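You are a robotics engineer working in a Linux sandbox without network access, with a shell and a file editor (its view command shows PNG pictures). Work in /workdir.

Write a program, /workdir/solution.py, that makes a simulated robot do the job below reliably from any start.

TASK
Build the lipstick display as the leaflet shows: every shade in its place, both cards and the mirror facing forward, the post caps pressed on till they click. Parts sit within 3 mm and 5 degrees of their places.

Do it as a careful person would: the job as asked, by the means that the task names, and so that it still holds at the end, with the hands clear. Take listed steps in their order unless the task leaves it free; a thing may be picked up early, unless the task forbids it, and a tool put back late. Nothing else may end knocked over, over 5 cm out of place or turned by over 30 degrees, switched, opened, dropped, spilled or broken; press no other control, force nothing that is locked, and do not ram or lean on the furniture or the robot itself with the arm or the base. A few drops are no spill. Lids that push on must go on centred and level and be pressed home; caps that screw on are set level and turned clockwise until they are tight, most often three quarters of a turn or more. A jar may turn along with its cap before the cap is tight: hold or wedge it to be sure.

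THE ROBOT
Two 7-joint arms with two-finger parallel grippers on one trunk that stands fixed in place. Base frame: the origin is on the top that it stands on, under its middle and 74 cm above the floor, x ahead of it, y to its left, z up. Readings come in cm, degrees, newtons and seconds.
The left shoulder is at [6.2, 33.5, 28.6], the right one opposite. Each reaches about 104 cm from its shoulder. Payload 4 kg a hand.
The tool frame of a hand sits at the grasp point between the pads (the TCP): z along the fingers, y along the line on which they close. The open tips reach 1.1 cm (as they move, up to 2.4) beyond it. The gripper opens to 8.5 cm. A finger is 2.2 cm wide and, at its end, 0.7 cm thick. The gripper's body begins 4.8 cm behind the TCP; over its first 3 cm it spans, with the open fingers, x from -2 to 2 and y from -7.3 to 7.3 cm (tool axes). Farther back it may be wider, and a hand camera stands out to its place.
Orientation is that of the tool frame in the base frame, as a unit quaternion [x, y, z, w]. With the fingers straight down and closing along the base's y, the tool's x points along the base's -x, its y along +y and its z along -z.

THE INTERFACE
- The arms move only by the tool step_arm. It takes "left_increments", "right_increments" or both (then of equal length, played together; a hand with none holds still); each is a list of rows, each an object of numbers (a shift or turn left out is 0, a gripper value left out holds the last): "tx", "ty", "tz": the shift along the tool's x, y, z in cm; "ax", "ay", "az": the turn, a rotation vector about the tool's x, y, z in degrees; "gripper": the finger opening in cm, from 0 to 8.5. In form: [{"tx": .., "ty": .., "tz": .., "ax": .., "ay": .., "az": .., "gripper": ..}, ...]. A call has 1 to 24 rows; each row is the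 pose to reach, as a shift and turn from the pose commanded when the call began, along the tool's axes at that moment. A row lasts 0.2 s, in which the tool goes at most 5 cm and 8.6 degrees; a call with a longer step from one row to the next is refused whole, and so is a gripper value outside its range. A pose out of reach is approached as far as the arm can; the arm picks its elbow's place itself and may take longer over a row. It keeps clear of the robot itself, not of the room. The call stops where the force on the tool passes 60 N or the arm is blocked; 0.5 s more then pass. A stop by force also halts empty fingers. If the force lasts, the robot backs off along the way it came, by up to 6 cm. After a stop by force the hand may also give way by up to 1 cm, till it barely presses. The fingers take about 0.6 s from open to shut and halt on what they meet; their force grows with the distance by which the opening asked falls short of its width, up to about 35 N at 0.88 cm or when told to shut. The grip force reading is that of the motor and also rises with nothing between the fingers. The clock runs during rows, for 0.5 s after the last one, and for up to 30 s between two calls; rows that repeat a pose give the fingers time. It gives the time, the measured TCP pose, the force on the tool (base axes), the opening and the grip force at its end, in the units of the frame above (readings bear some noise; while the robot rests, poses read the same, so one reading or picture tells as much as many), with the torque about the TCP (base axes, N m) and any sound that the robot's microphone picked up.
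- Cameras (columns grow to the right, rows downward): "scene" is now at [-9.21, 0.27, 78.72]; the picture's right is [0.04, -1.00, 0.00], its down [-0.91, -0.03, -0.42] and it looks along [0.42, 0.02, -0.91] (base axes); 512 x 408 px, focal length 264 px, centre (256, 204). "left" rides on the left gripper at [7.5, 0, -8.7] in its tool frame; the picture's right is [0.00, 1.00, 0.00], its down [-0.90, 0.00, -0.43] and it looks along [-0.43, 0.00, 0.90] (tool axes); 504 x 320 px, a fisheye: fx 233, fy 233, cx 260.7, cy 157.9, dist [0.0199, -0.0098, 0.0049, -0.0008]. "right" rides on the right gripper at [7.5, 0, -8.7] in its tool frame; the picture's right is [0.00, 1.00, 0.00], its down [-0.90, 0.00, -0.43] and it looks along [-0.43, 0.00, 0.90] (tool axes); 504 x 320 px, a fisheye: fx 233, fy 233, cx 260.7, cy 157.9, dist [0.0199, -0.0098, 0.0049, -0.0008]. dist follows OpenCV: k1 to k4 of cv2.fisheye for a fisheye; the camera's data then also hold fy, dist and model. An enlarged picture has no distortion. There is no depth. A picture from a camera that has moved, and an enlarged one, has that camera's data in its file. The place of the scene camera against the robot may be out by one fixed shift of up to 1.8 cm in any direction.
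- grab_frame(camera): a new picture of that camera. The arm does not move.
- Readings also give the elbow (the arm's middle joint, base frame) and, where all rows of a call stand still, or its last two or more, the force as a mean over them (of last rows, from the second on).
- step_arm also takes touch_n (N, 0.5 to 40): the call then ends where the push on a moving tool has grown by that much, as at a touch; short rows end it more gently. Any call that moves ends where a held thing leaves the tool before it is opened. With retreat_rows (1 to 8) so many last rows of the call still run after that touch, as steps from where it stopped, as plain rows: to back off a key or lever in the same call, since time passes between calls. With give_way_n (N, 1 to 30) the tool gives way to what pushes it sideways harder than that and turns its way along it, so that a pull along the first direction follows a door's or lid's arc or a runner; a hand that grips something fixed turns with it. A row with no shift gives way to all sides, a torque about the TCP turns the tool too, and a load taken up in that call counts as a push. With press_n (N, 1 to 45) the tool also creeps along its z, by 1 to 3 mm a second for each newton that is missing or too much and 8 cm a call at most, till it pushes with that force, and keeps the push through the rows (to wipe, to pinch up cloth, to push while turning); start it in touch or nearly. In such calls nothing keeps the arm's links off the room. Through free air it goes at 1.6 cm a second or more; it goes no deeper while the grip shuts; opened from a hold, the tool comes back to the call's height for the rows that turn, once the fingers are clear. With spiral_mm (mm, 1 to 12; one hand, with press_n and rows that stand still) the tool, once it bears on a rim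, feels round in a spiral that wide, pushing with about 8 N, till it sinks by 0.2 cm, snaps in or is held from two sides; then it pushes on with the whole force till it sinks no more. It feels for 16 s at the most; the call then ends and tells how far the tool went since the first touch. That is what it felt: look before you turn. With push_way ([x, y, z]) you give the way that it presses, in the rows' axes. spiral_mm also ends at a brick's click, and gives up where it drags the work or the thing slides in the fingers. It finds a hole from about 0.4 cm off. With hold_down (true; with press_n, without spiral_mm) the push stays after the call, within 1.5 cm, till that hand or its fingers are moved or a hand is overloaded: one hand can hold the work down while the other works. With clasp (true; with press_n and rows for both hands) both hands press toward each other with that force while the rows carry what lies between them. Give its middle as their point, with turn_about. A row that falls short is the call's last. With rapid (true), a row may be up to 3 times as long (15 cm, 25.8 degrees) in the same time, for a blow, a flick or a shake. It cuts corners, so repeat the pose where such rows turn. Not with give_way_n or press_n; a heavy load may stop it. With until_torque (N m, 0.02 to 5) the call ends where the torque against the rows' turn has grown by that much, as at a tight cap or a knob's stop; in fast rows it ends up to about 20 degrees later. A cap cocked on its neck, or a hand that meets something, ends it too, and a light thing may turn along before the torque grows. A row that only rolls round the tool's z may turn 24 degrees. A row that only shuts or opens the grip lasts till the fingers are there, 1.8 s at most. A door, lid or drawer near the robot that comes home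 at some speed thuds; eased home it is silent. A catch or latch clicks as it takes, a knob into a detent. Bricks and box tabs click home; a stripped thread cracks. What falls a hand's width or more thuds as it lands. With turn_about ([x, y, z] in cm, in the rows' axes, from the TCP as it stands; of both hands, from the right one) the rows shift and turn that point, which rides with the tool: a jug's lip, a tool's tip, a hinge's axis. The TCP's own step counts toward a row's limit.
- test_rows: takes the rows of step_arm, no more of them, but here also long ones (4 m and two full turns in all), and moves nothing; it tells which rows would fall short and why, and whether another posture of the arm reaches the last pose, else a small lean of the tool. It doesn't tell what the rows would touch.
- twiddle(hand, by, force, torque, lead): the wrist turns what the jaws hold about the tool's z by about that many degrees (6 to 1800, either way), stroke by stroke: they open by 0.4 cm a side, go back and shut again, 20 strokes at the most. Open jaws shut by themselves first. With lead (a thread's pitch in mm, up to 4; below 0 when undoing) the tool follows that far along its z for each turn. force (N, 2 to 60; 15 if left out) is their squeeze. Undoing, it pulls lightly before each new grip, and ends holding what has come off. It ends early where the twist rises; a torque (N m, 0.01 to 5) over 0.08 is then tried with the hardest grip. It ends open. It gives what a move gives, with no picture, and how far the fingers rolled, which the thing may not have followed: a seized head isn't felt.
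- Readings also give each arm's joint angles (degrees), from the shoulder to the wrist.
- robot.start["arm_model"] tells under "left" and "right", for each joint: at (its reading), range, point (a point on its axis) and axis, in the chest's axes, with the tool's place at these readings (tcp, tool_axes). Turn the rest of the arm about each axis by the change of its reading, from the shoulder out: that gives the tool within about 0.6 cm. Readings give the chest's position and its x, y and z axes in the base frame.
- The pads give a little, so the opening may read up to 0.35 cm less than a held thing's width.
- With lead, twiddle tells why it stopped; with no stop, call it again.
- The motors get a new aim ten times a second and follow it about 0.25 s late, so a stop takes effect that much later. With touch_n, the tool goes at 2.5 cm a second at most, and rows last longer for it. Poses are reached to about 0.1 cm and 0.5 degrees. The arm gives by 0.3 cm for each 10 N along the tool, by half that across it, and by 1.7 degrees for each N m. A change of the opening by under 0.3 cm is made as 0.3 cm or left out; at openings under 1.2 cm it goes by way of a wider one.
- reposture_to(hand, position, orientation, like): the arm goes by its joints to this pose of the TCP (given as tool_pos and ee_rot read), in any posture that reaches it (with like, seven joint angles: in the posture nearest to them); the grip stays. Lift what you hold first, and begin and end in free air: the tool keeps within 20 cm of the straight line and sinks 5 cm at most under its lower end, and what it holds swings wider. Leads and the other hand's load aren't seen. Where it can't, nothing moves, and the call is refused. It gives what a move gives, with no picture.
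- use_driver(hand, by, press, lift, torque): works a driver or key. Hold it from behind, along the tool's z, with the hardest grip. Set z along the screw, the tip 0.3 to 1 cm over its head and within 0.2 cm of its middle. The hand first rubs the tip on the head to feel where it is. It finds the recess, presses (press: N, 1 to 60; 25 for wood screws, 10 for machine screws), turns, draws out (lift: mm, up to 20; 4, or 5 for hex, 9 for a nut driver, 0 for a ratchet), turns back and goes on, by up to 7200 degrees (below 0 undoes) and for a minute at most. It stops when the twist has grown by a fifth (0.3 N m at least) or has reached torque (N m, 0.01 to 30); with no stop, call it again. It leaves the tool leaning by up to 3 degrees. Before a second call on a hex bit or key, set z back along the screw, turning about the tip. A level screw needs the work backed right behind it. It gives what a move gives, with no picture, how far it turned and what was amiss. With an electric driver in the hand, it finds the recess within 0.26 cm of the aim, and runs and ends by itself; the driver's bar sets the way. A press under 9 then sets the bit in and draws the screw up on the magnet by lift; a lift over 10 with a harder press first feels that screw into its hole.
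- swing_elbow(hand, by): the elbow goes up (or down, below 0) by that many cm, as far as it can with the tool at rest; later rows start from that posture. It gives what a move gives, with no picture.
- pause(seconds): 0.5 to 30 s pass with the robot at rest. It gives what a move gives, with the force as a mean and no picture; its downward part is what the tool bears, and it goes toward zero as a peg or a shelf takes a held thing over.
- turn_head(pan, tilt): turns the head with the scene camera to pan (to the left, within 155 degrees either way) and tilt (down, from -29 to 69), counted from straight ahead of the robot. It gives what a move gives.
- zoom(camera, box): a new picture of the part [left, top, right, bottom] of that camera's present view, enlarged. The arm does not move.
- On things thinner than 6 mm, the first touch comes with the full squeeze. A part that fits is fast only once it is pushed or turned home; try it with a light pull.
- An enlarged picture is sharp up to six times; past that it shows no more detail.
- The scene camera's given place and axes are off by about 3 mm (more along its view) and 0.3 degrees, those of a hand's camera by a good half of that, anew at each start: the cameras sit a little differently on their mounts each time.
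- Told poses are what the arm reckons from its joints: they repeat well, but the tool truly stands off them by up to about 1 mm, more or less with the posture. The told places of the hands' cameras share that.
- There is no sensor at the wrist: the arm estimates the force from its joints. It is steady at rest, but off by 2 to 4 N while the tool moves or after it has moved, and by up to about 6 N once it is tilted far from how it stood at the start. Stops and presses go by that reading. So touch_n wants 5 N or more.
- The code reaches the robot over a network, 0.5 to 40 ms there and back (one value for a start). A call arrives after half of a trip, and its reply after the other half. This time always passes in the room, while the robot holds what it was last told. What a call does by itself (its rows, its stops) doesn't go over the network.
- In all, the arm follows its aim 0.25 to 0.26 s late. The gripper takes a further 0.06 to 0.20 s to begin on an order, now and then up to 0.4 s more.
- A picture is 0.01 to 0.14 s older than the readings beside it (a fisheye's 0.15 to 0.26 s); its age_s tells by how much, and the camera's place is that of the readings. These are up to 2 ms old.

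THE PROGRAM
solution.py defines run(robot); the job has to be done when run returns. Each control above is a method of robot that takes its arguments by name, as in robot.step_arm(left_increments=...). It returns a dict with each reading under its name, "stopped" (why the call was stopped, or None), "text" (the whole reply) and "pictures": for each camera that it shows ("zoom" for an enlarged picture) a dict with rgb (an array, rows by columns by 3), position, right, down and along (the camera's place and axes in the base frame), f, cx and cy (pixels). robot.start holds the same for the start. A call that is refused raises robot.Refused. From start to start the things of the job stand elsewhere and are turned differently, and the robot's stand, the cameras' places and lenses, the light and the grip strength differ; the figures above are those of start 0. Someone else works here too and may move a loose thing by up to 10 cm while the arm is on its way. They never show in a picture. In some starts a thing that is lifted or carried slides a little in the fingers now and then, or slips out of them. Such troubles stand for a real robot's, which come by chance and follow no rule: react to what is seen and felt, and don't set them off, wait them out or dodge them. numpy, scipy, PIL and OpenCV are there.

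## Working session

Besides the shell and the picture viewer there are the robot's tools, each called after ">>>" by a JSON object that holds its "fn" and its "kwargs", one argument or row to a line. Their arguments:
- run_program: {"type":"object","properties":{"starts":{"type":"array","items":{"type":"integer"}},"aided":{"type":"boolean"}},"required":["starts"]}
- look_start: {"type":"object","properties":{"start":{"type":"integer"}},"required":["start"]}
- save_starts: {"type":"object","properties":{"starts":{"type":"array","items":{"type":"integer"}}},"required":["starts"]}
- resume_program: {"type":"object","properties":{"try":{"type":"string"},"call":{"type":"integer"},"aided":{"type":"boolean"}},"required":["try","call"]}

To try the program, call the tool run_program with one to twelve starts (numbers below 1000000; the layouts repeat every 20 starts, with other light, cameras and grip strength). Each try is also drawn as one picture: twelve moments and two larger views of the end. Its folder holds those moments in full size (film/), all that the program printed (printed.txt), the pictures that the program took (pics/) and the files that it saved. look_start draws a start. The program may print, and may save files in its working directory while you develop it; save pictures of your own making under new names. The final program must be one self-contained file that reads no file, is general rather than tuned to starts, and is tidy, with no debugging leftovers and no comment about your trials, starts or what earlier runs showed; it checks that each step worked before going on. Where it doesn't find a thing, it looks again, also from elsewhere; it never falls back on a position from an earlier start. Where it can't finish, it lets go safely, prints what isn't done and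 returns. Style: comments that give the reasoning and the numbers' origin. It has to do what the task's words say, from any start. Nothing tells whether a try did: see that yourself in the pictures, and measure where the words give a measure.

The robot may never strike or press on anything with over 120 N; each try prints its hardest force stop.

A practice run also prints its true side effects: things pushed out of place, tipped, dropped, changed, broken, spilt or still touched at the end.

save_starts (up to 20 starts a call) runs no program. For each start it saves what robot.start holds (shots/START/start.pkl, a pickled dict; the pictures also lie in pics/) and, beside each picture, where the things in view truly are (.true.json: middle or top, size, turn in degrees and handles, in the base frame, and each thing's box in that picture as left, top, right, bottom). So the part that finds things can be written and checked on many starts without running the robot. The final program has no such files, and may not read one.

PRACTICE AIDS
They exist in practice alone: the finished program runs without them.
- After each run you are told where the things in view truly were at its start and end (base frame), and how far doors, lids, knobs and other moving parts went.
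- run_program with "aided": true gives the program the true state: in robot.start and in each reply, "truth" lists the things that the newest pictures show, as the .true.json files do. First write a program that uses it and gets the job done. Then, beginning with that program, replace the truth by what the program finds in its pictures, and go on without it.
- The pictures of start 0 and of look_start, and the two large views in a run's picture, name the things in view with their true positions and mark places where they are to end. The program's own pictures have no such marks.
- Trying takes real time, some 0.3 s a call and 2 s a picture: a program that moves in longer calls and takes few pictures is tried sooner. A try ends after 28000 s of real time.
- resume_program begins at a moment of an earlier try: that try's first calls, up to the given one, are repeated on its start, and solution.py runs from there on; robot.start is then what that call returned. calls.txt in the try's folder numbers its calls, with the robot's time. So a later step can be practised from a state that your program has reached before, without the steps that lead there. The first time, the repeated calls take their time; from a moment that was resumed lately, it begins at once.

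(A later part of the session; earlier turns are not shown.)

View /workdir/runs/073_start90/film.png

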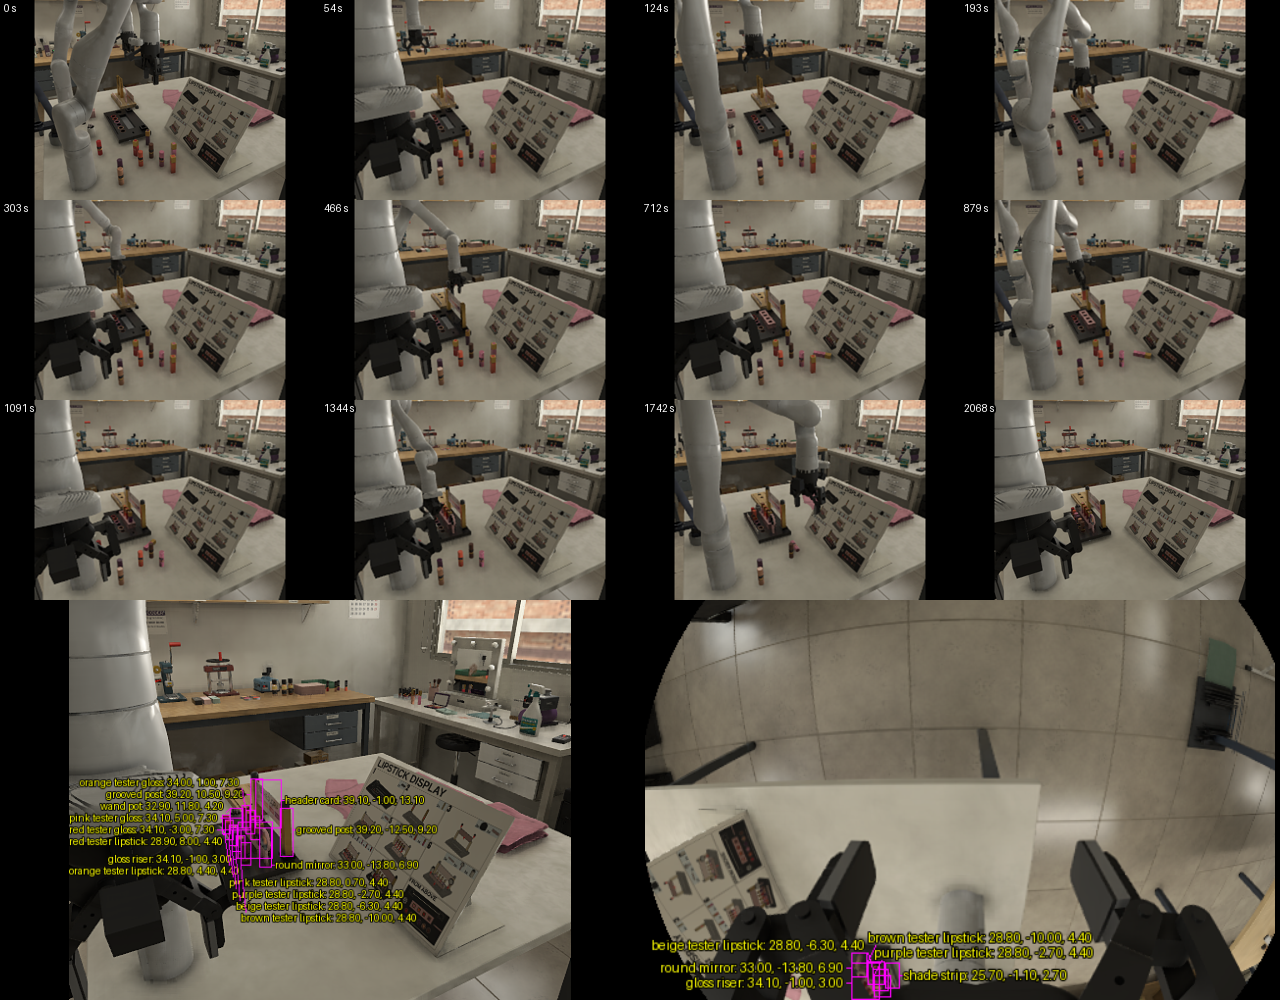

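```bash
cd /workdir && cat runs/073_start90/printed.txt; ls runs/073_start90 runs/073_start90/film; grep -n -i "gloss" solution.py | head -60
```

```text
Trouble: the pink gloss has slipped out of the fingers.
Trouble: the pink lipstick has slipped out of the fingers.
The display is built.
runs/073_start90:
calls.txt
film
film.png
pics
printed.txt
solution.py

runs/073_start90/film:
00_0s.png
01_54s.png
02_124s.png
03_193s.png
04_303s.png
05_466s.png
06_712s.png
07_879s.png
08_1091s.png
09_1344s.png
10_1742s.png
11_2068s.png
558:GLOSS_SHADES = ("pink", "orange", "red", "purple")
706:def gloss(shade):
713:    return Thing(f"{shade} gloss", solids, top, grasps(1.9, QUARTERS, (5.7, 6.3)), period=90,
751:    return Thing("gloss riser", solids, top, grasps(4.0, (90, 270), [2.7]), period=180,
874:        # Weak and strong edges count nearly alike: gloss makes some very strong, and shade hides others.
966:    """How well each pixel fits a colour, from 0 to 1. Each misfit is divided by how much light and gloss make it vary;
1327:        self.glosses = [gloss(shade) for shade in GLOSS_SHADES]
1330:        self.loose = [self.riser, *self.glosses, *self.lipsticks, self.pot, *self.caps]
2123:            raise Trouble("the gloss riser has not slid home")
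2133:        yield {gloss: partial(self.into_riser, hole=hole)
2134:               for gloss, hole in zip(self.glosses, RISER_HOLES)}, [self.riser]
```

```bash
cd /workdir && sed -n 700,716p solution.py; ls runs/073_start90/pics | grep png | tail -30; cat dev/sheet.py
```

```text
             Patch("gold", circle(1.04, 2.88, count=24))]
    return Thing(f"{shade} lipstick", solids + [drum(2.08, z, z) for z in (2.96, 3.27, 3.55, 4.65)], top,
                 grasps(2.1, [0], (5.0, 5.7)), period=0, tells=tells,
                 low_grasps=low_grasps(2.1, [0], (4.8, 6.3, 3.0, 1.0)) + end_grasps(2.1, [0], 7.2))


def gloss(shade):
    """A square bottle with a gold lid that has a dot of the shade on top."""
    solids = [box(1.9, 1.9, 0, 5.28, bevel=0.18), box(1.9, 1.9, 5.2, 7.8, bevel=0.18), drum(1.4, 7.8, 7.8)]
    top = [Patch(shade, circle(0.35, 7.8, count=6)), Patch("gold", lattice((-0.7, 0.7), (-0.7, 0.7), [7.8])),
           Patch(shade, circle(1.1, 7.8), False)]
    tells = [Patch(shade, np.vstack([circle(0.95, z, count=4) for z in (0.5, 1.3, 2.1)] + [circle(0.35, 7.8)])),
             Patch("gold", np.vstack([circle(0.95, z, count=4) for z in (5.7, 6.5, 7.3)] + [circle(1, 7.8, count=8)]))]
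    return Thing(f"{shade} gloss", solids, top, grasps(1.9, QUARTERS, (5.7, 6.3)), period=90,
                 tells=tells, low_grasps=low_grasps(1.9, (0, 180), (6.2, 3.8, 1.2)) + end_grasps(1.9, (0, 180), 7.8))


819_zoom.png
827_zoom.png
836_zoom.png
840_zoom.png
844_zoom.png
855_zoom.png
858_zoom.png
859_zoom.png
865_zoom.png
869_zoom.png
889_zoom.png
893_zoom.png
897_zoom.png
906_zoom.png
909_zoom.png
910_zoom.png
916_zoom.png
920_zoom.png
939_zoom.png
943_zoom.png
947_zoom.png
956_zoom.png
959_zoom.png
960_zoom.png
966_zoom.png
970_zoom.png
982_zoom.png
986_zoom.png
990_zoom.png
994_zoom.png
# contact sheet of a run's pictures between two call numbers
import sys,glob,re
from PIL import Image, ImageDraw
d=sys.argv[1]; a,b=int(sys.argv[2]),int(sys.argv[3]); S=int(sys.argv[4]) if len(sys.argv)>4 else 200
ps=[(int(re.findall(r'/(\d+)_',p)[-1]),p) for p in glob.glob(f'/workdir/runs/{d}/pics/*.png')]
ps=sorted(x for x in ps if a<=x[0]<=b)
n=1600//S
o=Image.new('RGB',(S*n,S*((len(ps)+n-1)//n)),'white')
for k,(c,p) in enumerate(ps):
    i=Image.open(p).convert('RGB'); i.thumbnail((S,S)); ImageDraw.Draw(i).text((3,3),p.split('/')[-1],fill='cyan'); o.paste(i,(S*(k%n),S*(k//n)))
o.save('/workdir/tmp/a.png'); print(len(ps),o.size)
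```

```bash
cd /workdir && python dev/sheet.py 073_start90 1560 1764 260
```

```text
35 (1560, 1560)
```

View /workdir/tmp/a.png

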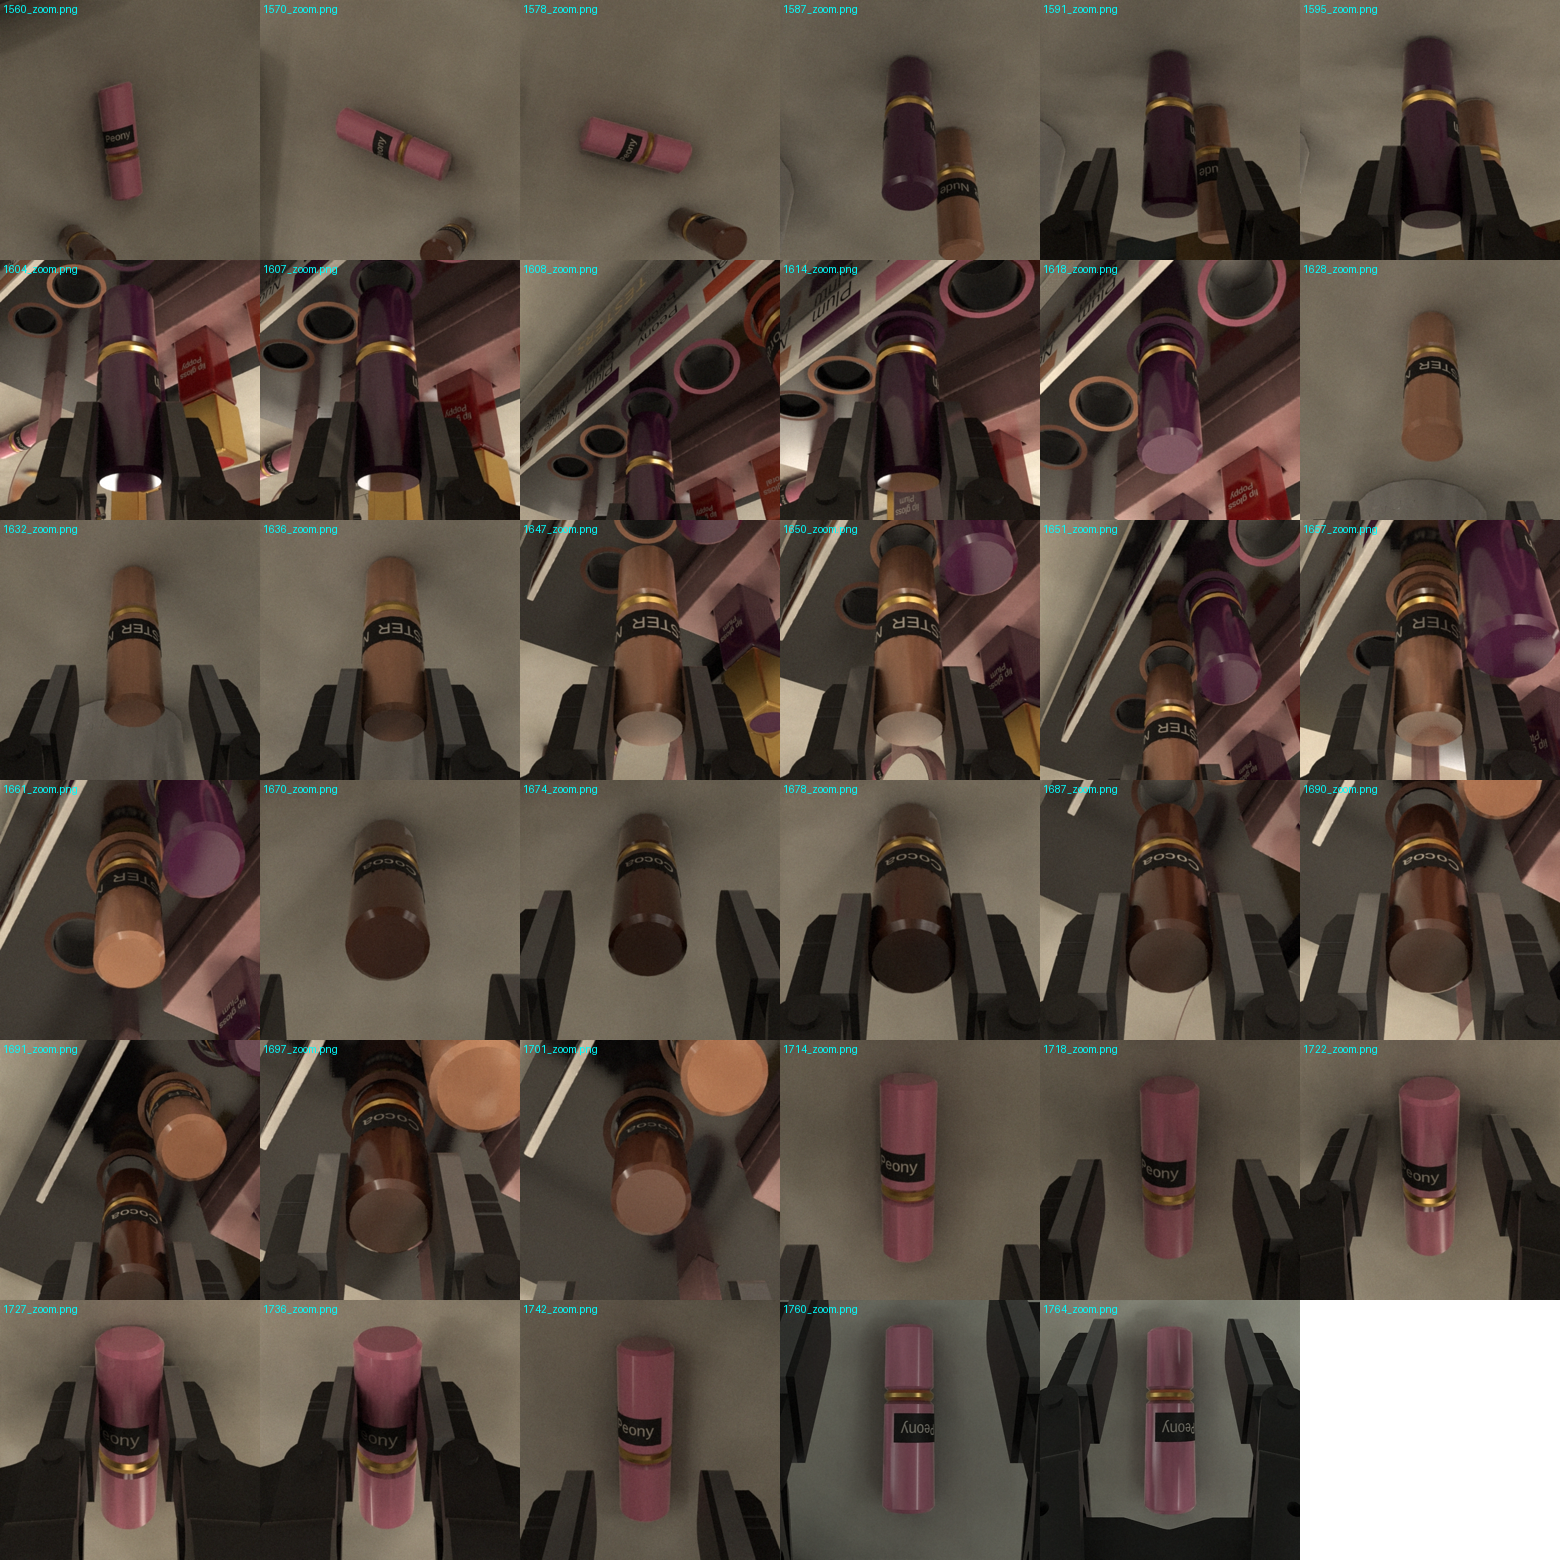

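```bash
cd /workdir && grep -n "" runs/073_start90/calls.txt | sed -n '1,3p'; python dev/sheet.py 073_start90 520 1130 160
```

```text
1:1 0.8 s step_arm
2:2 1.5 s step_arm
3:3 1.6 s test_rows
100 (1600, 1600)
```

View /workdir/tmp/a.png

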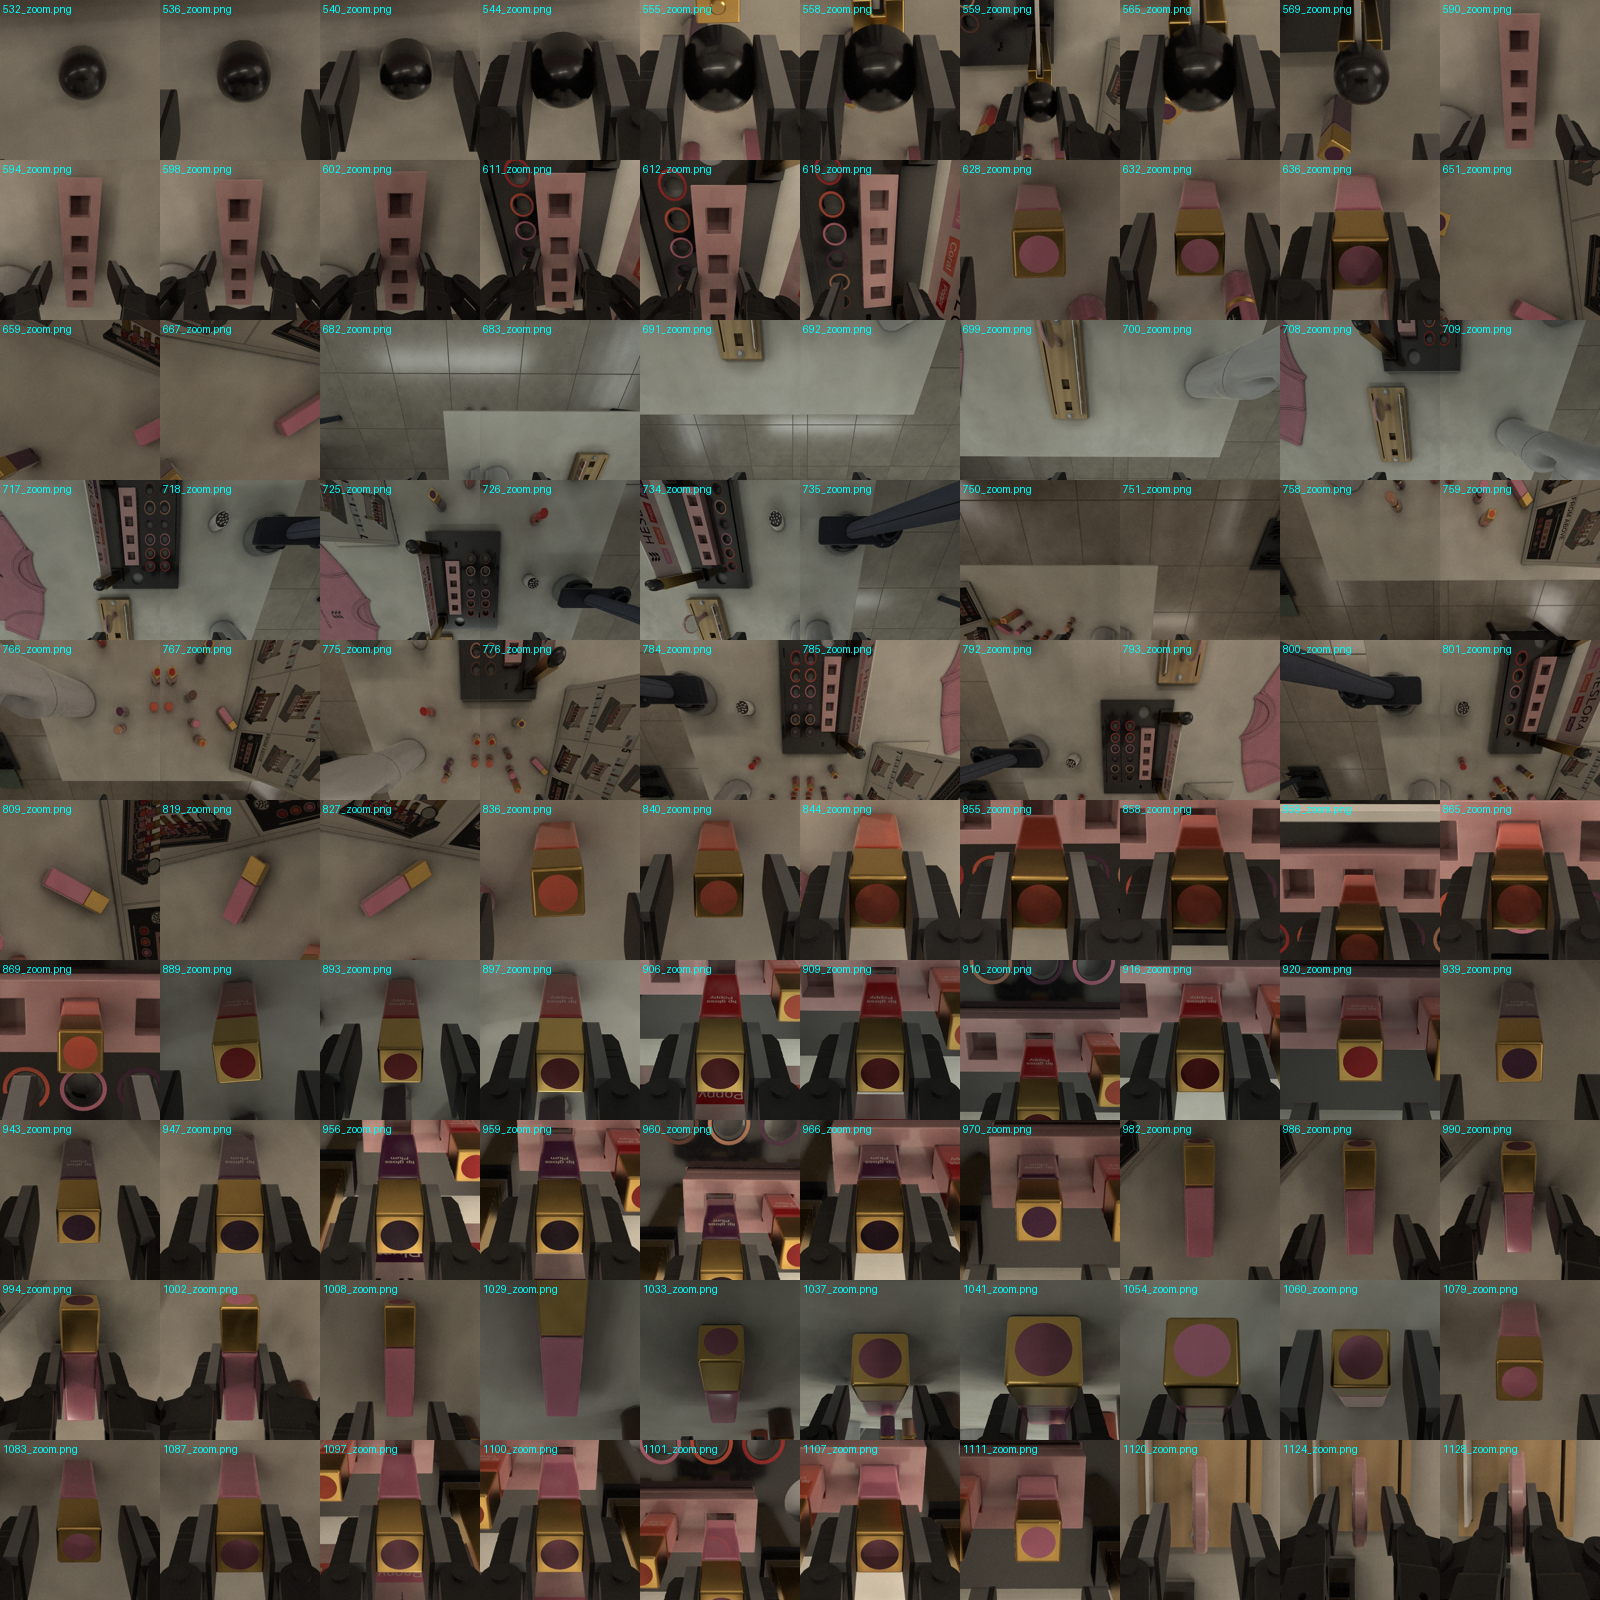

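```bash
cd /workdir && wc -l src/*.py && sed -n 1,140p src/a_head.py
```

```text
   112 src/a_head.py
    82 src/b_view.py
   199 src/c_arm.py
   114 src/d_shapes.py
   331 src/e_parts.py
   107 src/f_fit.py
   159 src/g_search.py
   158 src/h_plan.py
   385 src/i_scene.py
   404 src/j_handler.py
   137 src/k_job.py
  2188 total
"""Builds the lipstick display in the order of its leaflet.

The hand cameras survey the table and find each part by its colours and edges. One arm at a time then takes a part,
looks how it sits in the fingers and where its hole is, and lowers it by touch. A part that has been moved or has
slipped out is searched for and, if it has fallen over, stood up again.

Lengths are in cm, angles in degrees, forces in newtons; places are in the robot's base frame unless said otherwise.
"""
import itertools
from contextlib import suppress
from dataclasses import dataclass
from functools import cached_property, lru_cache, partial

import cv2
import numpy as np
from scipy.optimize import least_squares, linear_sum_assignment
from scipy.spatial.transform import Rotation

UP = np.array([0.0, 0.0, 1.0])


class Trouble(Exception):
    """A step did not work; the text says what was seen or felt."""


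class Lost(Trouble):
    """A thing is not where it should be; the haunts are poses at or near which it may have come to rest."""

    def __init__(self, text, *haunts):
        super().__init__(text)
        self.haunts = haunts


# ---------------------------------------------------------------------------------------------------------------------
# Poses, as 4 x 4 matrices
# ---------------------------------------------------------------------------------------------------------------------

def pose(place=(0, 0, 0), axes=None):
    result = np.eye(4)
    result[:3, 3] = place
    if axes is not None:
        result[:3, :3] = axes
    return result


def shift(x=0.0, y=0.0, z=0.0):
    return pose((x, y, z))


def turn(x=0.0, y=0.0, z=0.0):
    """The turn by the rotation vector (x, y, z)."""
    return pose(axes=cv2.Rodrigues(np.radians([float(x), float(y), float(z)]))[0])


def turn_of(frame):
    return Rotation.from_matrix(frame[:3, :3]).as_rotvec(degrees=True)


def inverse(frame):
    return pose(-frame[:3, :3].T @ frame[:3, 3], frame[:3, :3].T)


def carry(frame, points):
    return np.asarray(points, float) @ frame[:3, :3].T + frame[:3, 3]


def yaw_of(frame):
    """The heading of a frame, told by its y axis: that one stays level when a hand pitches."""
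    return np.degrees(np.arctan2(-frame[0, 1], frame[1, 1]))


def bearing_of(way):
    return np.degrees(np.arctan2(way[1], way[0]))


def tilt_of(frame):
    return np.degrees(np.arccos(np.clip(frame[2, 2], -1, 1)))


def wrap(angle, period=360.0):
    return (angle + period / 2) % period - period / 2


def norm(vectors):
    return np.sqrt(np.einsum("...i,...i", vectors, vectors))


def cross(a, b):
    """For two single vectors, this is ten times as quick as numpy's."""
    return np.array([a[1] * b[2] - a[2] * b[1], a[2] * b[0] - a[0] * b[2], a[0] * b[1] - a[1] * b[0]])


def unit(vectors):
    return vectors / np.maximum(norm(vectors), 1e-9)[..., None]


def fingers_down(yaw=0.0, pitch=0.0):
    """A hand's turn. At yaw 0 its camera is on the robot's side; with pitch above 0 it leans to its camera's side."""
    return turn(z=yaw) @ turn(y=180 - pitch)


def rows_apart(start, end, step=4.0):
    """How many rows of step cm and 8 degrees lie between two poses; the robot takes up to 5 cm and 8.6 degrees."""
    return max(norm(end[:3, 3] - start[:3, 3]) / step, norm(turn_of(inverse(start) @ end)) / 8)


def between(start, end, share):
    """The pose that lies this share of the straight way from start to end."""
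    result = start @ turn(*turn_of(inverse(start) @ end) * share)
    result[:3, 3] = start[:3, 3] + (end[:3, 3] - start[:3, 3]) * share
    return result
```

```bash
cd /workdir && cat src/j_handler.py
```

```text
# ---------------------------------------------------------------------------------------------------------------------
# Taking and placing
# ---------------------------------------------------------------------------------------------------------------------

# The holes leave 0.06 cm a side, about what a picture tells. A foot that lands on the rim is lifted and tried again at
# these offsets along and across the camera's view; along it, a picture tells least.
HOPS = sorted(itertools.product((0, 0.1, -0.1, 0.2, -0.2, 0.3, -0.3), (0, 0.07, -0.07, 0.14, -0.14)),
              key=lambda hop: norm(np.multiply(hop, (0.7, 1))))[:21]
HOVER = 3.5         # the height over its place at which a thing arrives; it may have slid down by up to 2.5 cm


def hovers(thing, hand, opening):
    """The heights over a grasp at which the hand looks at a thing: over all parts, just over this one, round it."""
    tips = lowest(finger_solids(opening), hand)
    over_all, over_it = OVER_PARTS + 0.5 - tips, carry(thing.pose, thing.corners)[:, 2].max() + 1.5 - tips
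    return [over_all, over_it, 0] if over_all > over_it + 2.5 else [max(over_all, over_it), 0]


class Handler(Finder):
    def choose(self, thing, places):
        """A plan whose ways are free and that the robot itself finds within reach, or None. Tight ways come last."""
        cloud = self.cloud(thing)
        for rooms, barred in self.barred.items():
            for _ in range(12):
                if (plan := plan_move(self.arms, thing, thing.pose, places, cloud, barred)) is None:
                    break
                pick, put = thing.pose @ plan.spin @ plan.grasp.hand, plan.place @ plan.grasp.hand
                solids, load = hand_solids(plan.opening), placed(thing.solids, inverse(plan.grasp.hand))
                if self.can_go(plan.arm, [pick, put], solids, cloud, rooms, load):
                    return plan
                barred.append((plan.arm, put if self.can_go(plan.arm, [pick], solids, cloud, rooms) else pick))
        return None

    def look_again(self, arm, thing, reach, twist):
        """Checks that a thing rests where it is thought to, and notes just where."""
        arm.rest()
        view = self.look_at(arm, thing, thing.pose, 1.0)
        found, quality = self.settle(thing, thing.pose, [view], reach, twist)
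        if quality < SEEN:
            raise Lost(f"the {thing.name} is not at the place where it should be", thing.pose)
        thing.pose = found
        return view

    def take(self, thing, plan):
        """Comes down on a thing in stages with a look at each, since it may be moved while the arm is on its way."""
        arm, grasp = plan.arm, plan.spin @ plan.grasp.hand
        rises = hovers(thing, thing.pose @ grasp, plan.opening)
        self.travel(arm, shift(z=rises[0]) @ thing.pose @ grasp, plan.opening)
        for last, rise in zip([None] + rises, rises):
            if last:
                self.move(arm, [shift(z=last) @ thing.pose @ grasp])
                self.move(arm, [shift(z=rise) @ thing.pose @ grasp], step=0.5, touch_n=8)
            reach = 0.3 if last or thing not in self.loose else 0.7
            twist = 1 if thing not in self.loose else 3 if last or thing.period != 90 else 10
            self.look_again(arm, thing, reach, twist)
        self.move(arm, [thing.pose @ grasp])
        arm.squeeze(0)
        arm.rest()
        width, view = arm.width, self.look_at(arm, thing, thing.pose)
        found, quality = self.settle(thing, thing.pose, [view], 0.15, 0)
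        if abs(width - plan.grasp.width) > 0.2 or quality < SEEN:
            arm.squeeze(plan.opening)
            raise Lost(f"the fingers closed to {width:.1f} cm, not on the {thing.name}", thing.pose)
        self.hold = Hold(arm, thing, inverse(view.hand) @ found @ plan.spin, width, [found @ plan.spin])
        thing.pose = None
        self.move(arm, [shift(z=3) @ arm.pose], step=0.6)

    def regard(self):
        """Looks how the held thing sits now, since it can slide down between the pads and swing about them. Tells
        whether it is seen there; a card, edge-on, counts as seen."""
        hold = self.hold
        self.check_hold()
        view, screens = self.look_at(hold.arm, hold.thing, hold.pose), self.screens()
        pads = level(view.hand @ shift(z=finger_reach(hold.width) - 0.9)) @ turn(z=yaw_of(view.hand))
        sits = inverse(pads) @ hold.pose
        solids = placed(hold.thing.solids, sits)
        slide, swing = hold.thing.slack
        reach = (0, 0.1, slide / 12, 0.3, swing / 10, 0.2)
        found, quality = fit(solids, pads, [view], reach, screens)
        for across, drop in [(0, 0), *hold.thing.nooks] + [(0, 2)] * int(hold.overlap > 2.5) if slide else ():
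            slid, _ = fit(solids, pads @ shift(across, 0, -drop), [view], (0, 0, slide, 0, swing, 0), screens)
            slid, better = fit(solids, slid, [view], reach, screens)
            if better > quality + 0.02 + 0.08 * drop:       # in doubt it has not moved
                found, quality = slid, better
        if quality > SEEN:
            hold.grip = inverse(view.hand) @ found @ sits
        return quality > SEEN or hold.thing.flat

    def sight(self, place, depth, holders):
        """The place as this hand's camera sees it from here; each posture has its own error of up to 1 mm."""
        if not holders:
            return place
        hold, frame = self.hold, level(place)
        foot = hold.thing.corners[:, :2].max(0)
        view = hold.arm.look(carry(place, lattice(*np.outer(foot + 4, (1, -1)), [depth])))
        solids = [solid for holder in holders for solid in placed(holder.solids, inverse(frame) @ holder.pose)]
        found, quality = fit(solids, frame, [view], (0.2, 0.2, 0, 0, 0, 0.2 * (foot.max() > 5)),
                             self.screens(*holders) + placed(hold.thing.solids, hold.pose))
        return found @ inverse(frame) @ place if quality > 0.5 else place

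    def overhang(self):
        """How far along itself the held card's end is off. That end is the first step in colour along the top edge: it
        measures 4 or more in the smooth picture, and shade on the card stays under 1.3. NaN if it is not seen."""
        hold, steps = self.hold, np.arange(-1.5, 1.5, 0.02)
        view = self.look_at(hold.arm, hold.thing, hold.pose, 1.5)
        side, (_, end, top) = np.sign(carry(inverse(hold.pose), view.eye)[1]), hold.thing.corners.max(0)
        pixels = view.pixels(carry(hold.pose, lattice([0], side * (end + steps), [top])))
        colours = sample(view.smooth, pixels[None])[0]
        slope = norm(colours[4:] - colours[:-4])
        first = np.argmax(slope > 2)
        return side * steps[first + np.argmax(slope[first:first + 8]) + 2] if slope[first] > 2 else np.nan

    def level_out(self, rim, narrow):
        """Sets a card down beside its slot: that swings it level between the pads and tells its height. On the narrow
        tops of the posts one end may find no hold, which shows as a touch that comes late or not at all."""
        hold, arm, beside = self.hold, self.hold.arm, rim @ shift(x=-0.62)      # midway from groove to post's face
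        for height in (HOVER, 1, 1, 1):
            self.move(arm, [hold.hand_at(shift(z=height) @ beside)])
            # It takes up to 8 N at a card's end to swing it; under twice that force the arm gives by 0.5 cm.
            touched = arm.touch(hold.hand_at(shift(z=-1.4 if narrow else -2) @ beside), 0.15, 16)
            arm.rest()
            self.check_hold()
            late = rim[2, 3] - hold.pose[2, 3]
            if not touched or narrow and late > 0.17:
                break
            hold.grip = inverse(arm.pose) @ shift(z=late) @ hold.pose
            hold.grip = hold.grip @ shift(y=np.nan_to_num(self.overhang()))
            self.move(arm, [shift(z=1) @ arm.pose], step=0.5)
            if narrow and hold.overlap < 1.2:       # held by so little, it would swing in the grooves
                break
            if abs(late) < 0.15:        # a card that has not slid touches within 0.06 cm
                return
        raise Trouble(f"the {hold.thing.name} hangs askew")

    def sink(self, aim, depth):
        """Lowers the held thing from just over the rim till it touches; tells whether that is on the floor."""
        hold, arm, narrow = self.hold, self.hold.arm, depth == GROOVE
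        foot = hold.thing.corners[hold.thing.corners[:, 2] < 1]
        entered = depth - (1.5 if narrow else 0.6)
        for height, step, touch in ((entered, 0.1, TOUCH), (-0.6, 0.2, TOUCH), (-0.6, 0.1, 2 * TOUCH)):
            if arm.touch(hold.hand_at(shift(z=height) @ aim), step, touch) or height < 0 or arm.reply["stopped"]:
                arm.rest()
                self.regard()
                gap = carry(hold.pose, foot)[:, 2].max() - aim[2, 3]
                if gap < 0.45 or gap > depth - 0.3:     # on the floor or on the rim; in between, it merely rubs
                    return gap < 0.45
            if narrow and not abs(self.overhang()) < 0.1:       # it may swing under less force than can be felt
                raise Trouble(f"the {hold.thing.name} has caught with one end")
        return False

    def lower(self, place, depth, holders=()):
        """Brings the held thing down into a hole of this depth; returns where it then stands."""
        hold, arm = self.hold, self.hold.arm
        hold.rests += [place, shift(z=depth) @ place]
        self.travel(arm, hold.hand_at(shift(z=depth + HOVER) @ place))
        self.regard()
        for hop in [(0, 0)] + HOPS:
            if hold.thing.flat:
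                self.level_out(shift(z=depth) @ self.sight(place, depth, holders), depth == GROOVE)
            self.move(arm, [hold.hand_at(shift(z=depth + 1) @ place)])
            arm.rest()
            if not self.regard():
                raise Trouble(f"the {hold.thing.name} is not seen between the fingers")
            seen = self.sight(place, depth, holders)
            aim = shift(*carry(turn(z=yaw_of(arm.pose)), (*hop, 0))) @ seen
            for height in (0.7, 0.4):       # the second move makes up for what the first has missed
                self.move(arm, [hold.hand_at(shift(z=depth + height) @ aim)])
            if self.sink(aim, depth):
                return seen
            self.move(arm, [shift(z=max(place[2, 3] + depth + 2.5 - hold.pose[2, 3], 0.5)) @ arm.pose], step=0.6)
        raise Trouble(f"the {hold.thing.name} does not go in")

    def let_go(self, place, away=(0, 0, 1)):
        """Opens the fingers, draws back and checks that the thing rests at its place."""
        (arm, thing, width), self.hold = (self.hold.arm, self.hold.thing, self.hold.width), None
        thing.pose = place
        arm.squeeze(float(np.clip(width + LET_GO, NARROW, WIDE)))
        if thing is self.mirror and width > 1.2:        # held by its stem, it has its disc right over the fingers
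            self.move(arm, [arm.pose @ shift(z=-1.5)], step=0.5)
        self.move(arm, [shift(*np.multiply(away, 7)) @ arm.pose], step=1.0)
        if thing.flat:      # edge-on, a card shows neither its height nor its slope
            self.go_to_any([shift(*step) @ arm.pose for step in lattice((-7, -9), [0], (1, 4, 7))], round(arm.width, 1))
        return self.look_again(self.working, thing, *(0.7, 4) if lies(place) else (0.25, 1))

    def touch_down(self, place):
        """Lowers the held thing till it touches a flat top."""
        hold, arm = self.hold, self.hold.arm
        hold.rests.append(place)
        self.travel(arm, hold.hand_at(shift(z=HOVER) @ place))
        self.regard()
        self.move(arm, [hold.hand_at(shift(z=1) @ place)])
        if not arm.touch(hold.hand_at(shift(z=-1.5) @ place)):
            self.check_hold()
            raise Trouble(f"the {hold.thing.name} does not touch down")
        return place

    def free_spots(self, thing, stances, room=3):
        """Spot by spot, the poses on the bare table that leave this room round the thing; the open fingers need 3 cm.
        Spots on the way from the thing to where both arms work best come first."""
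        def roomy(frame):
            cells = ((carry(frame, thing.skin)[:, :2] - TABLE_LOW) / Chart.CELL).astype(int)
            return all(cv2.pointPolygonTest(self.table, (x, y), True) > 2 for x, y, _ in carry(frame, thing.corners)) \
                and self.bare[tuple(cells.T)].mean() > 0.6 \
                and clearance(thing.solids, shift(z=1) @ frame, cloud, room + 0.1) > room

        cloud, here = self.cloud(thing), (self.hold or thing).pose[:2, 3]
        spots = lattice(range(12, 60, 5), range(-55, 60, 5), [0])[:, :2]
        for x, y in spots[np.argsort(norm(spots - (24, 0)) + 0.7 * norm(spots - here))]:
            if poses := list(filter(roomy, (shift(x, y) @ stance for stance in stances))):
                yield poses

    def stop_over(self, thing, stances, onward):
        """Sets a thing on a free spot in one of the stances, from where it can be brought on to one of the places
        that onward tells for that pose. Tells whether there was such a spot."""
        cloud = self.cloud(thing)
        for poses in itertools.islice(self.free_spots(thing, stances), 30):
            while plan := self.choose(thing, poses):
                if plan_move(self.arms, thing, plan.place, onward(plan.place), cloud, self.barred[ROOMY]):
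                    self.take(thing, plan)
                    self.let_go(self.touch_down(plan.place))
                    return True
                poses = [frame for frame in poses if frame is not plan.place]
        return False

    def put_back(self, thing):
        """Frees the hand: the held thing goes back to where it was taken from, or else onto a free spot, or else
        straight down. A cap that is let go askew rolls some 3 cm, so for it a spot with that much more room is best."""
        home, arm = self.hold.rests[0], self.hold.arm
        in_rack = thing in self.racked and abs(home[2, 3] - RACK_FLOOR) < 0.2 and not lies(home)
        stance = shift(*-carry(home, thing.middle)[:2], -carry(home, thing.skin)[:, 2].min()) @ home
        spots, roomy = (itertools.islice((poses[0] for poses in self.free_spots(thing, [stance], room)), 20)
                        for room in (3, 6))
        for place in itertools.chain(roomy if thing in self.caps else (), [home], spots):
            try:
                if in_rack and place is home:
                    return self.let_go(self.lower(home, RACK_TOP - RACK_FLOOR))
                return self.let_go(self.touch_down(place))
            except Trouble:
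                if not self.hold:
                    raise
        arm.touch(shift(z=-arm.pose[2, 3]) @ arm.pose, 0.3)
        self.let_go(self.hold.pose)


# ---------------------------------------------------------------------------------------------------------------------
# Getting at a thing that has fallen
# ---------------------------------------------------------------------------------------------------------------------

SCOOP_OPENING = 4.0     # just enough for the upper finger to clear a card while the lower one goes under its edge


def fingertips_on(spots, heading):
    """Poses that put the lowest part of the fingertips on one of the spots, square to a heading; the upright first."""
    tips = lattice((-1.1, 1.1), np.multiply((-1, 1), NARROW / 2 + 0.7), [finger_reach(NARROW)])
    leans = (0, 0), (20, 0), (-20, 0), (0, 20), (0, -20), (40, 0), (-40, 0)
    for (pitch, roll), yaw in itertools.product(leans, QUARTERS):
        hand = fingers_down(heading + yaw, pitch) @ turn(x=roll)
        corners = carry(hand, tips)
        toe = corners[corners[:, 2] < corners[:, 2].min() + 0.05].mean(0)
        yield from (shift(*spot - toe) @ hand for spot in spots)


def scoops(card, frame):
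    """Ways to take a card that lies at this frame by its faces. One pad goes under its top edge and tips it up, till
    the fingers can close on it at 45 or 60 degrees. Each way is the card as it is then held, and the hand's poses."""
    def tipped(angle):
        """An edge that is pulled at slides off the slanting pad, so the card's foot is pushed along a little."""
        return shift(*angle / 70 * cross(hinge, UP)) @ level(frame) @ turn(*angle * hinge) @ pose(axes=frame[:3, :3])

    slope, hinge, height = 90 - tilt_of(frame), unit(cross(frame[:3, 2], UP)), card.size[2]
    closing = np.degrees(np.arcsin((SCOOP_OPENING / 2 - 0.45) / height))        # so much the closing pad tips it
    for angle in np.maximum(np.subtract((45, 60), slope), 0) if slope > -10 else ():
        edges = [carry(tipped(part), height * UP) for part in np.linspace(0, max(angle - closing, 0), 3)]
        for grasp in card.low_grasps:
            hands = [shift(*edge - edges[-1]) @ tipped(angle) @ grasp.hand for edge in edges]
            yield tipped(angle), [hands[0] @ shift(z=-4), *hands]


class Fetcher(Handler):
    def easiest(self, choices, opening, cloud):
        """Of choices that end with a list of poses for the hand, those that an arm can follow, the easiest first."""
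        def rate(arm, hands):
            cost = 0
            for hand in hands:
                cost += strain(arm, hand, opening, cloud) if cost < np.inf else 0
            return cost

        rated = [(rate(arm, choice[-1]), arm, choice) for choice in choices for arm in self.arms]
        return [(arm, *choice) for cost, arm, choice in sorted(rated, key=lambda item: item[0]) if cost < np.inf][:8]

    def drags(self, thing, step, floor, cloud):
        """The ways to draw a lying thing by a level step, each as the hand's poses at its start, end and middle. With
        a floor, the fingertips press only where that bears the thing."""
        skin, axes = carry(thing.pose, thing.skin), np.argsort(-thing.size)
        above = cloud[cloud[:, 2] > (RACK_TOP if floor else skin[:, 2].min()) + 0.3]
        gaps = [clearance(thing.solids, shift(*part[:2], 0.2) @ thing.pose, above) for part in np.linspace(0, step, 7)]
        if min(gaps) <= min(gaps[0], 0.1) - 0.1:        # it would run into something
            return []
        shares = lattice((0, 0.2, -0.2), (0, 0.25, -0.25, 0.42, -0.42) if floor else [0], [0])[:, np.argsort(axes)]
        spots = carry(thing.pose, thing.middle + shares * thing.size)
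        spots = [np.r_[near[:, :2].mean(0), near[:, 2].max()]
                 for near in (skin[norm((skin - spot)[:, :2]) < 0.5] for spot in spots) if len(near)]
        spots = [spot for spot in spots if not floor or floor.gaps(np.r_[(spot + step)[:2], 1]) < -0.5]
        return [[[shift(*share * step) @ hand for share in (0, 1, 0.5)]]
                for hand in fingertips_on(spots, bearing_of(thing.pose[:3, axes[0]]))]

    def drag(self, thing, steps, floor=None):
        """Presses the fingertips on a lying thing and draws it along by the first of the level steps that is free.
        Returns only if no hand can do so."""
        cloud = self.cloud(thing)
        for step in steps:
            for arm, (hand, *_) in self.easiest(self.drags(thing, step, floor, cloud), NARROW, cloud):
                if self.can_go(arm, [shift(z=3) @ hand], hand_solids(NARROW), cloud, ROOMY + TIGHT):
                    self.travel(arm, shift(z=3) @ hand, NARROW)
                    self.look_again(arm, thing, 0.3, 2)
                    self.move(arm, [shift(z=1) @ hand])
                    if arm.touch(shift(z=-1) @ hand):
                        arm.press(TOUCH, step)
                    self.move(arm, [shift(z=3) @ arm.pose], step=0.5)
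                    raise Lost(f"the {thing.name} lay out of the fingers' reach and has been drawn aside",
                               shift(*step) @ thing.pose, thing.pose)

    def draw_clear(self, thing):
        """Drags a thing that lies too close to others to where the fingers fit round it."""
        def graspable(step):
            there = shift(*step) @ thing.pose
            return any(strain(arm, there @ spin @ grasp.hand, min(grasp.width + 2, WIDE), cloud) < np.inf
                       for grasp in thing.grasps_at(there) for spin in thing.spins()[::2] for arm in self.arms)

        cloud = self.cloud(thing)
        steps = sorted((*circle(3, 0), *circle(6, 0), *circle(10, 0)), key=lambda step: norm(step) / 4
                       - clearance(thing.solids, shift(*step[:2], 5) @ thing.pose, cloud, 6))
        self.drag(thing, filter(graspable, steps))

    def scoop(self, card, slot):
        """Takes a fallen card at its top edge, if a hand can."""
        cloud, before = self.cloud(card), card.pose
        for arm, raised, hands in self.easiest(scoops(card, before), SCOOP_OPENING, cloud):
            if self.can_go(arm, hands[:1], hand_solids(SCOOP_OPENING), cloud, ROOMY + TIGHT):
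                self.travel(arm, hands[0], SCOOP_OPENING)
                self.look_again(arm, card, 0.3, 2)      # a mere check: one slanting look tells less than three did
                card.pose, card.haunts = None, (before,)
                self.move(arm, hands[1:], step=0.4, touch_n=10)
                arm.squeeze(0)
                if abs(arm.width - card.size[0]) > 0.15:
                    raise Lost(f"the fingers closed to {arm.width:.1f} cm, not on the {card.name}", before)
                self.hold = Hold(arm, card, inverse(arm.pose) @ raised, arm.width, [slot])
                self.move(arm, [shift(z=3) @ arm.pose], step=0.6)
                return True
        return False

    def draw_to_edge(self, card):
        """Drags a card that lies on the rack till its top edge juts out over the rack's side."""
        cloud, top = self.cloud(card), placed(self.rack.solids, self.rack.pose)[0]
        middle, heading = carry(card.pose, card.middle), turn(z=yaw_of(card.pose))
        flat = heading @ turn(y=90 * np.sign(card.pose[:3, 2] @ heading[:3, 0])) @ shift(*-card.middle)
        along = carry(inverse(self.rack.pose), middle)[1]
        for side, slide in itertools.product((1, -1), (0, 2, -2, 4, -4)):
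            # Its middle stays an eighth of its height within the rack's edge.
            goal = carry(self.rack.pose, (side * (top.half[0] - card.size[2] / 8), along + slide, RACK_TOP + 0.15))
            if abs(along + slide) < 9 and self.easiest(scoops(card, shift(*goal) @ flat), SCOOP_OPENING, cloud):
                self.drag(card, [(goal - middle) * (1, 1, 0)], top)

    def right_card(self, card):
        """Gets a fallen card back into its slot in the rack, or one move nearer to that. It would buckle if it were
        gripped by its edges, so it can only be taken where a finger gets under it."""
        slot = self.rack.pose @ shift(*RACK_PLACES[self.racked.index(card)], RACK_FLOOR)
        if not self.scoop(card, slot):
            if carry(card.pose, card.corners)[:, 2].max() > RACK_TOP:
                self.draw_to_edge(card)
            raise Trouble(f"the {card.name} lies where no finger gets under it")
        if strain(self.hold.arm, self.hold.hand_at(slot), NARROW, self.cloud()) == np.inf:
            slot = slot @ turn(z=180)
        self.let_go(self.lower(slot, RACK_TOP - RACK_FLOOR, [self.rack]))

    def fetch(self, thing, place):
        """Takes a thing so that it can be brought to the place, and returns that as the grasp turns it. If no one
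        grasp will do, it is first stood on a free spot; if it lies in a tight place, it is even first laid on one."""
        if thing.flat and tilt_of(thing.pose) > ASLANT:
            self.right_card(thing)
        places, upright = [place @ spin for spin in thing.spins()], [turn(z=yaw) for yaw in range(0, 360, 30)]
        # A round thing lies the same when it is rolled over, but the hand's camera is then at its other end.
        flat = thing.resting([side for side in thing.sides if side[0] == 90] + [(90, 180)] * (not thing.period), 30)
        stand_up = partial(self.stop_over, thing, upright, lambda _: places)
        lay_out = partial(self.stop_over, thing, flat, lambda at: [shift(*at[:2, 3]) @ stance for stance in upright])
        # Standing it up first squares a thing and shows its sides, but the mirror's stem is rather thin to stand on.
        plan = None if thing.fallen and thing is not self.mirror else self.choose(thing, places)
        if plan is None and (thing in self.loose or thing.fallen):
            if stand_up() or thing.fallen and lay_out() and stand_up():
                if thing.marks:
                    self.identify(thing, [thing.pose], self.circle_round(thing, thing.pose[:2, 3]))
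                plan = self.choose(thing, places)
            elif thing.fallen or thing in self.caps:        # any other standing part would topple
                self.draw_clear(thing)
        if plan is None:
            for barred in self.barred.values():     # the next try starts afresh, with both arms parked
                barred.clear()
            self.engage(None)
            words = f"no arm can bring the {thing.name} to its place"
            raise Lost(words, thing.pose, *thing.haunts) if thing.haunts else Trouble(words)    # it may be misjudged
        self.take(thing, plan)
        return plan.place
```

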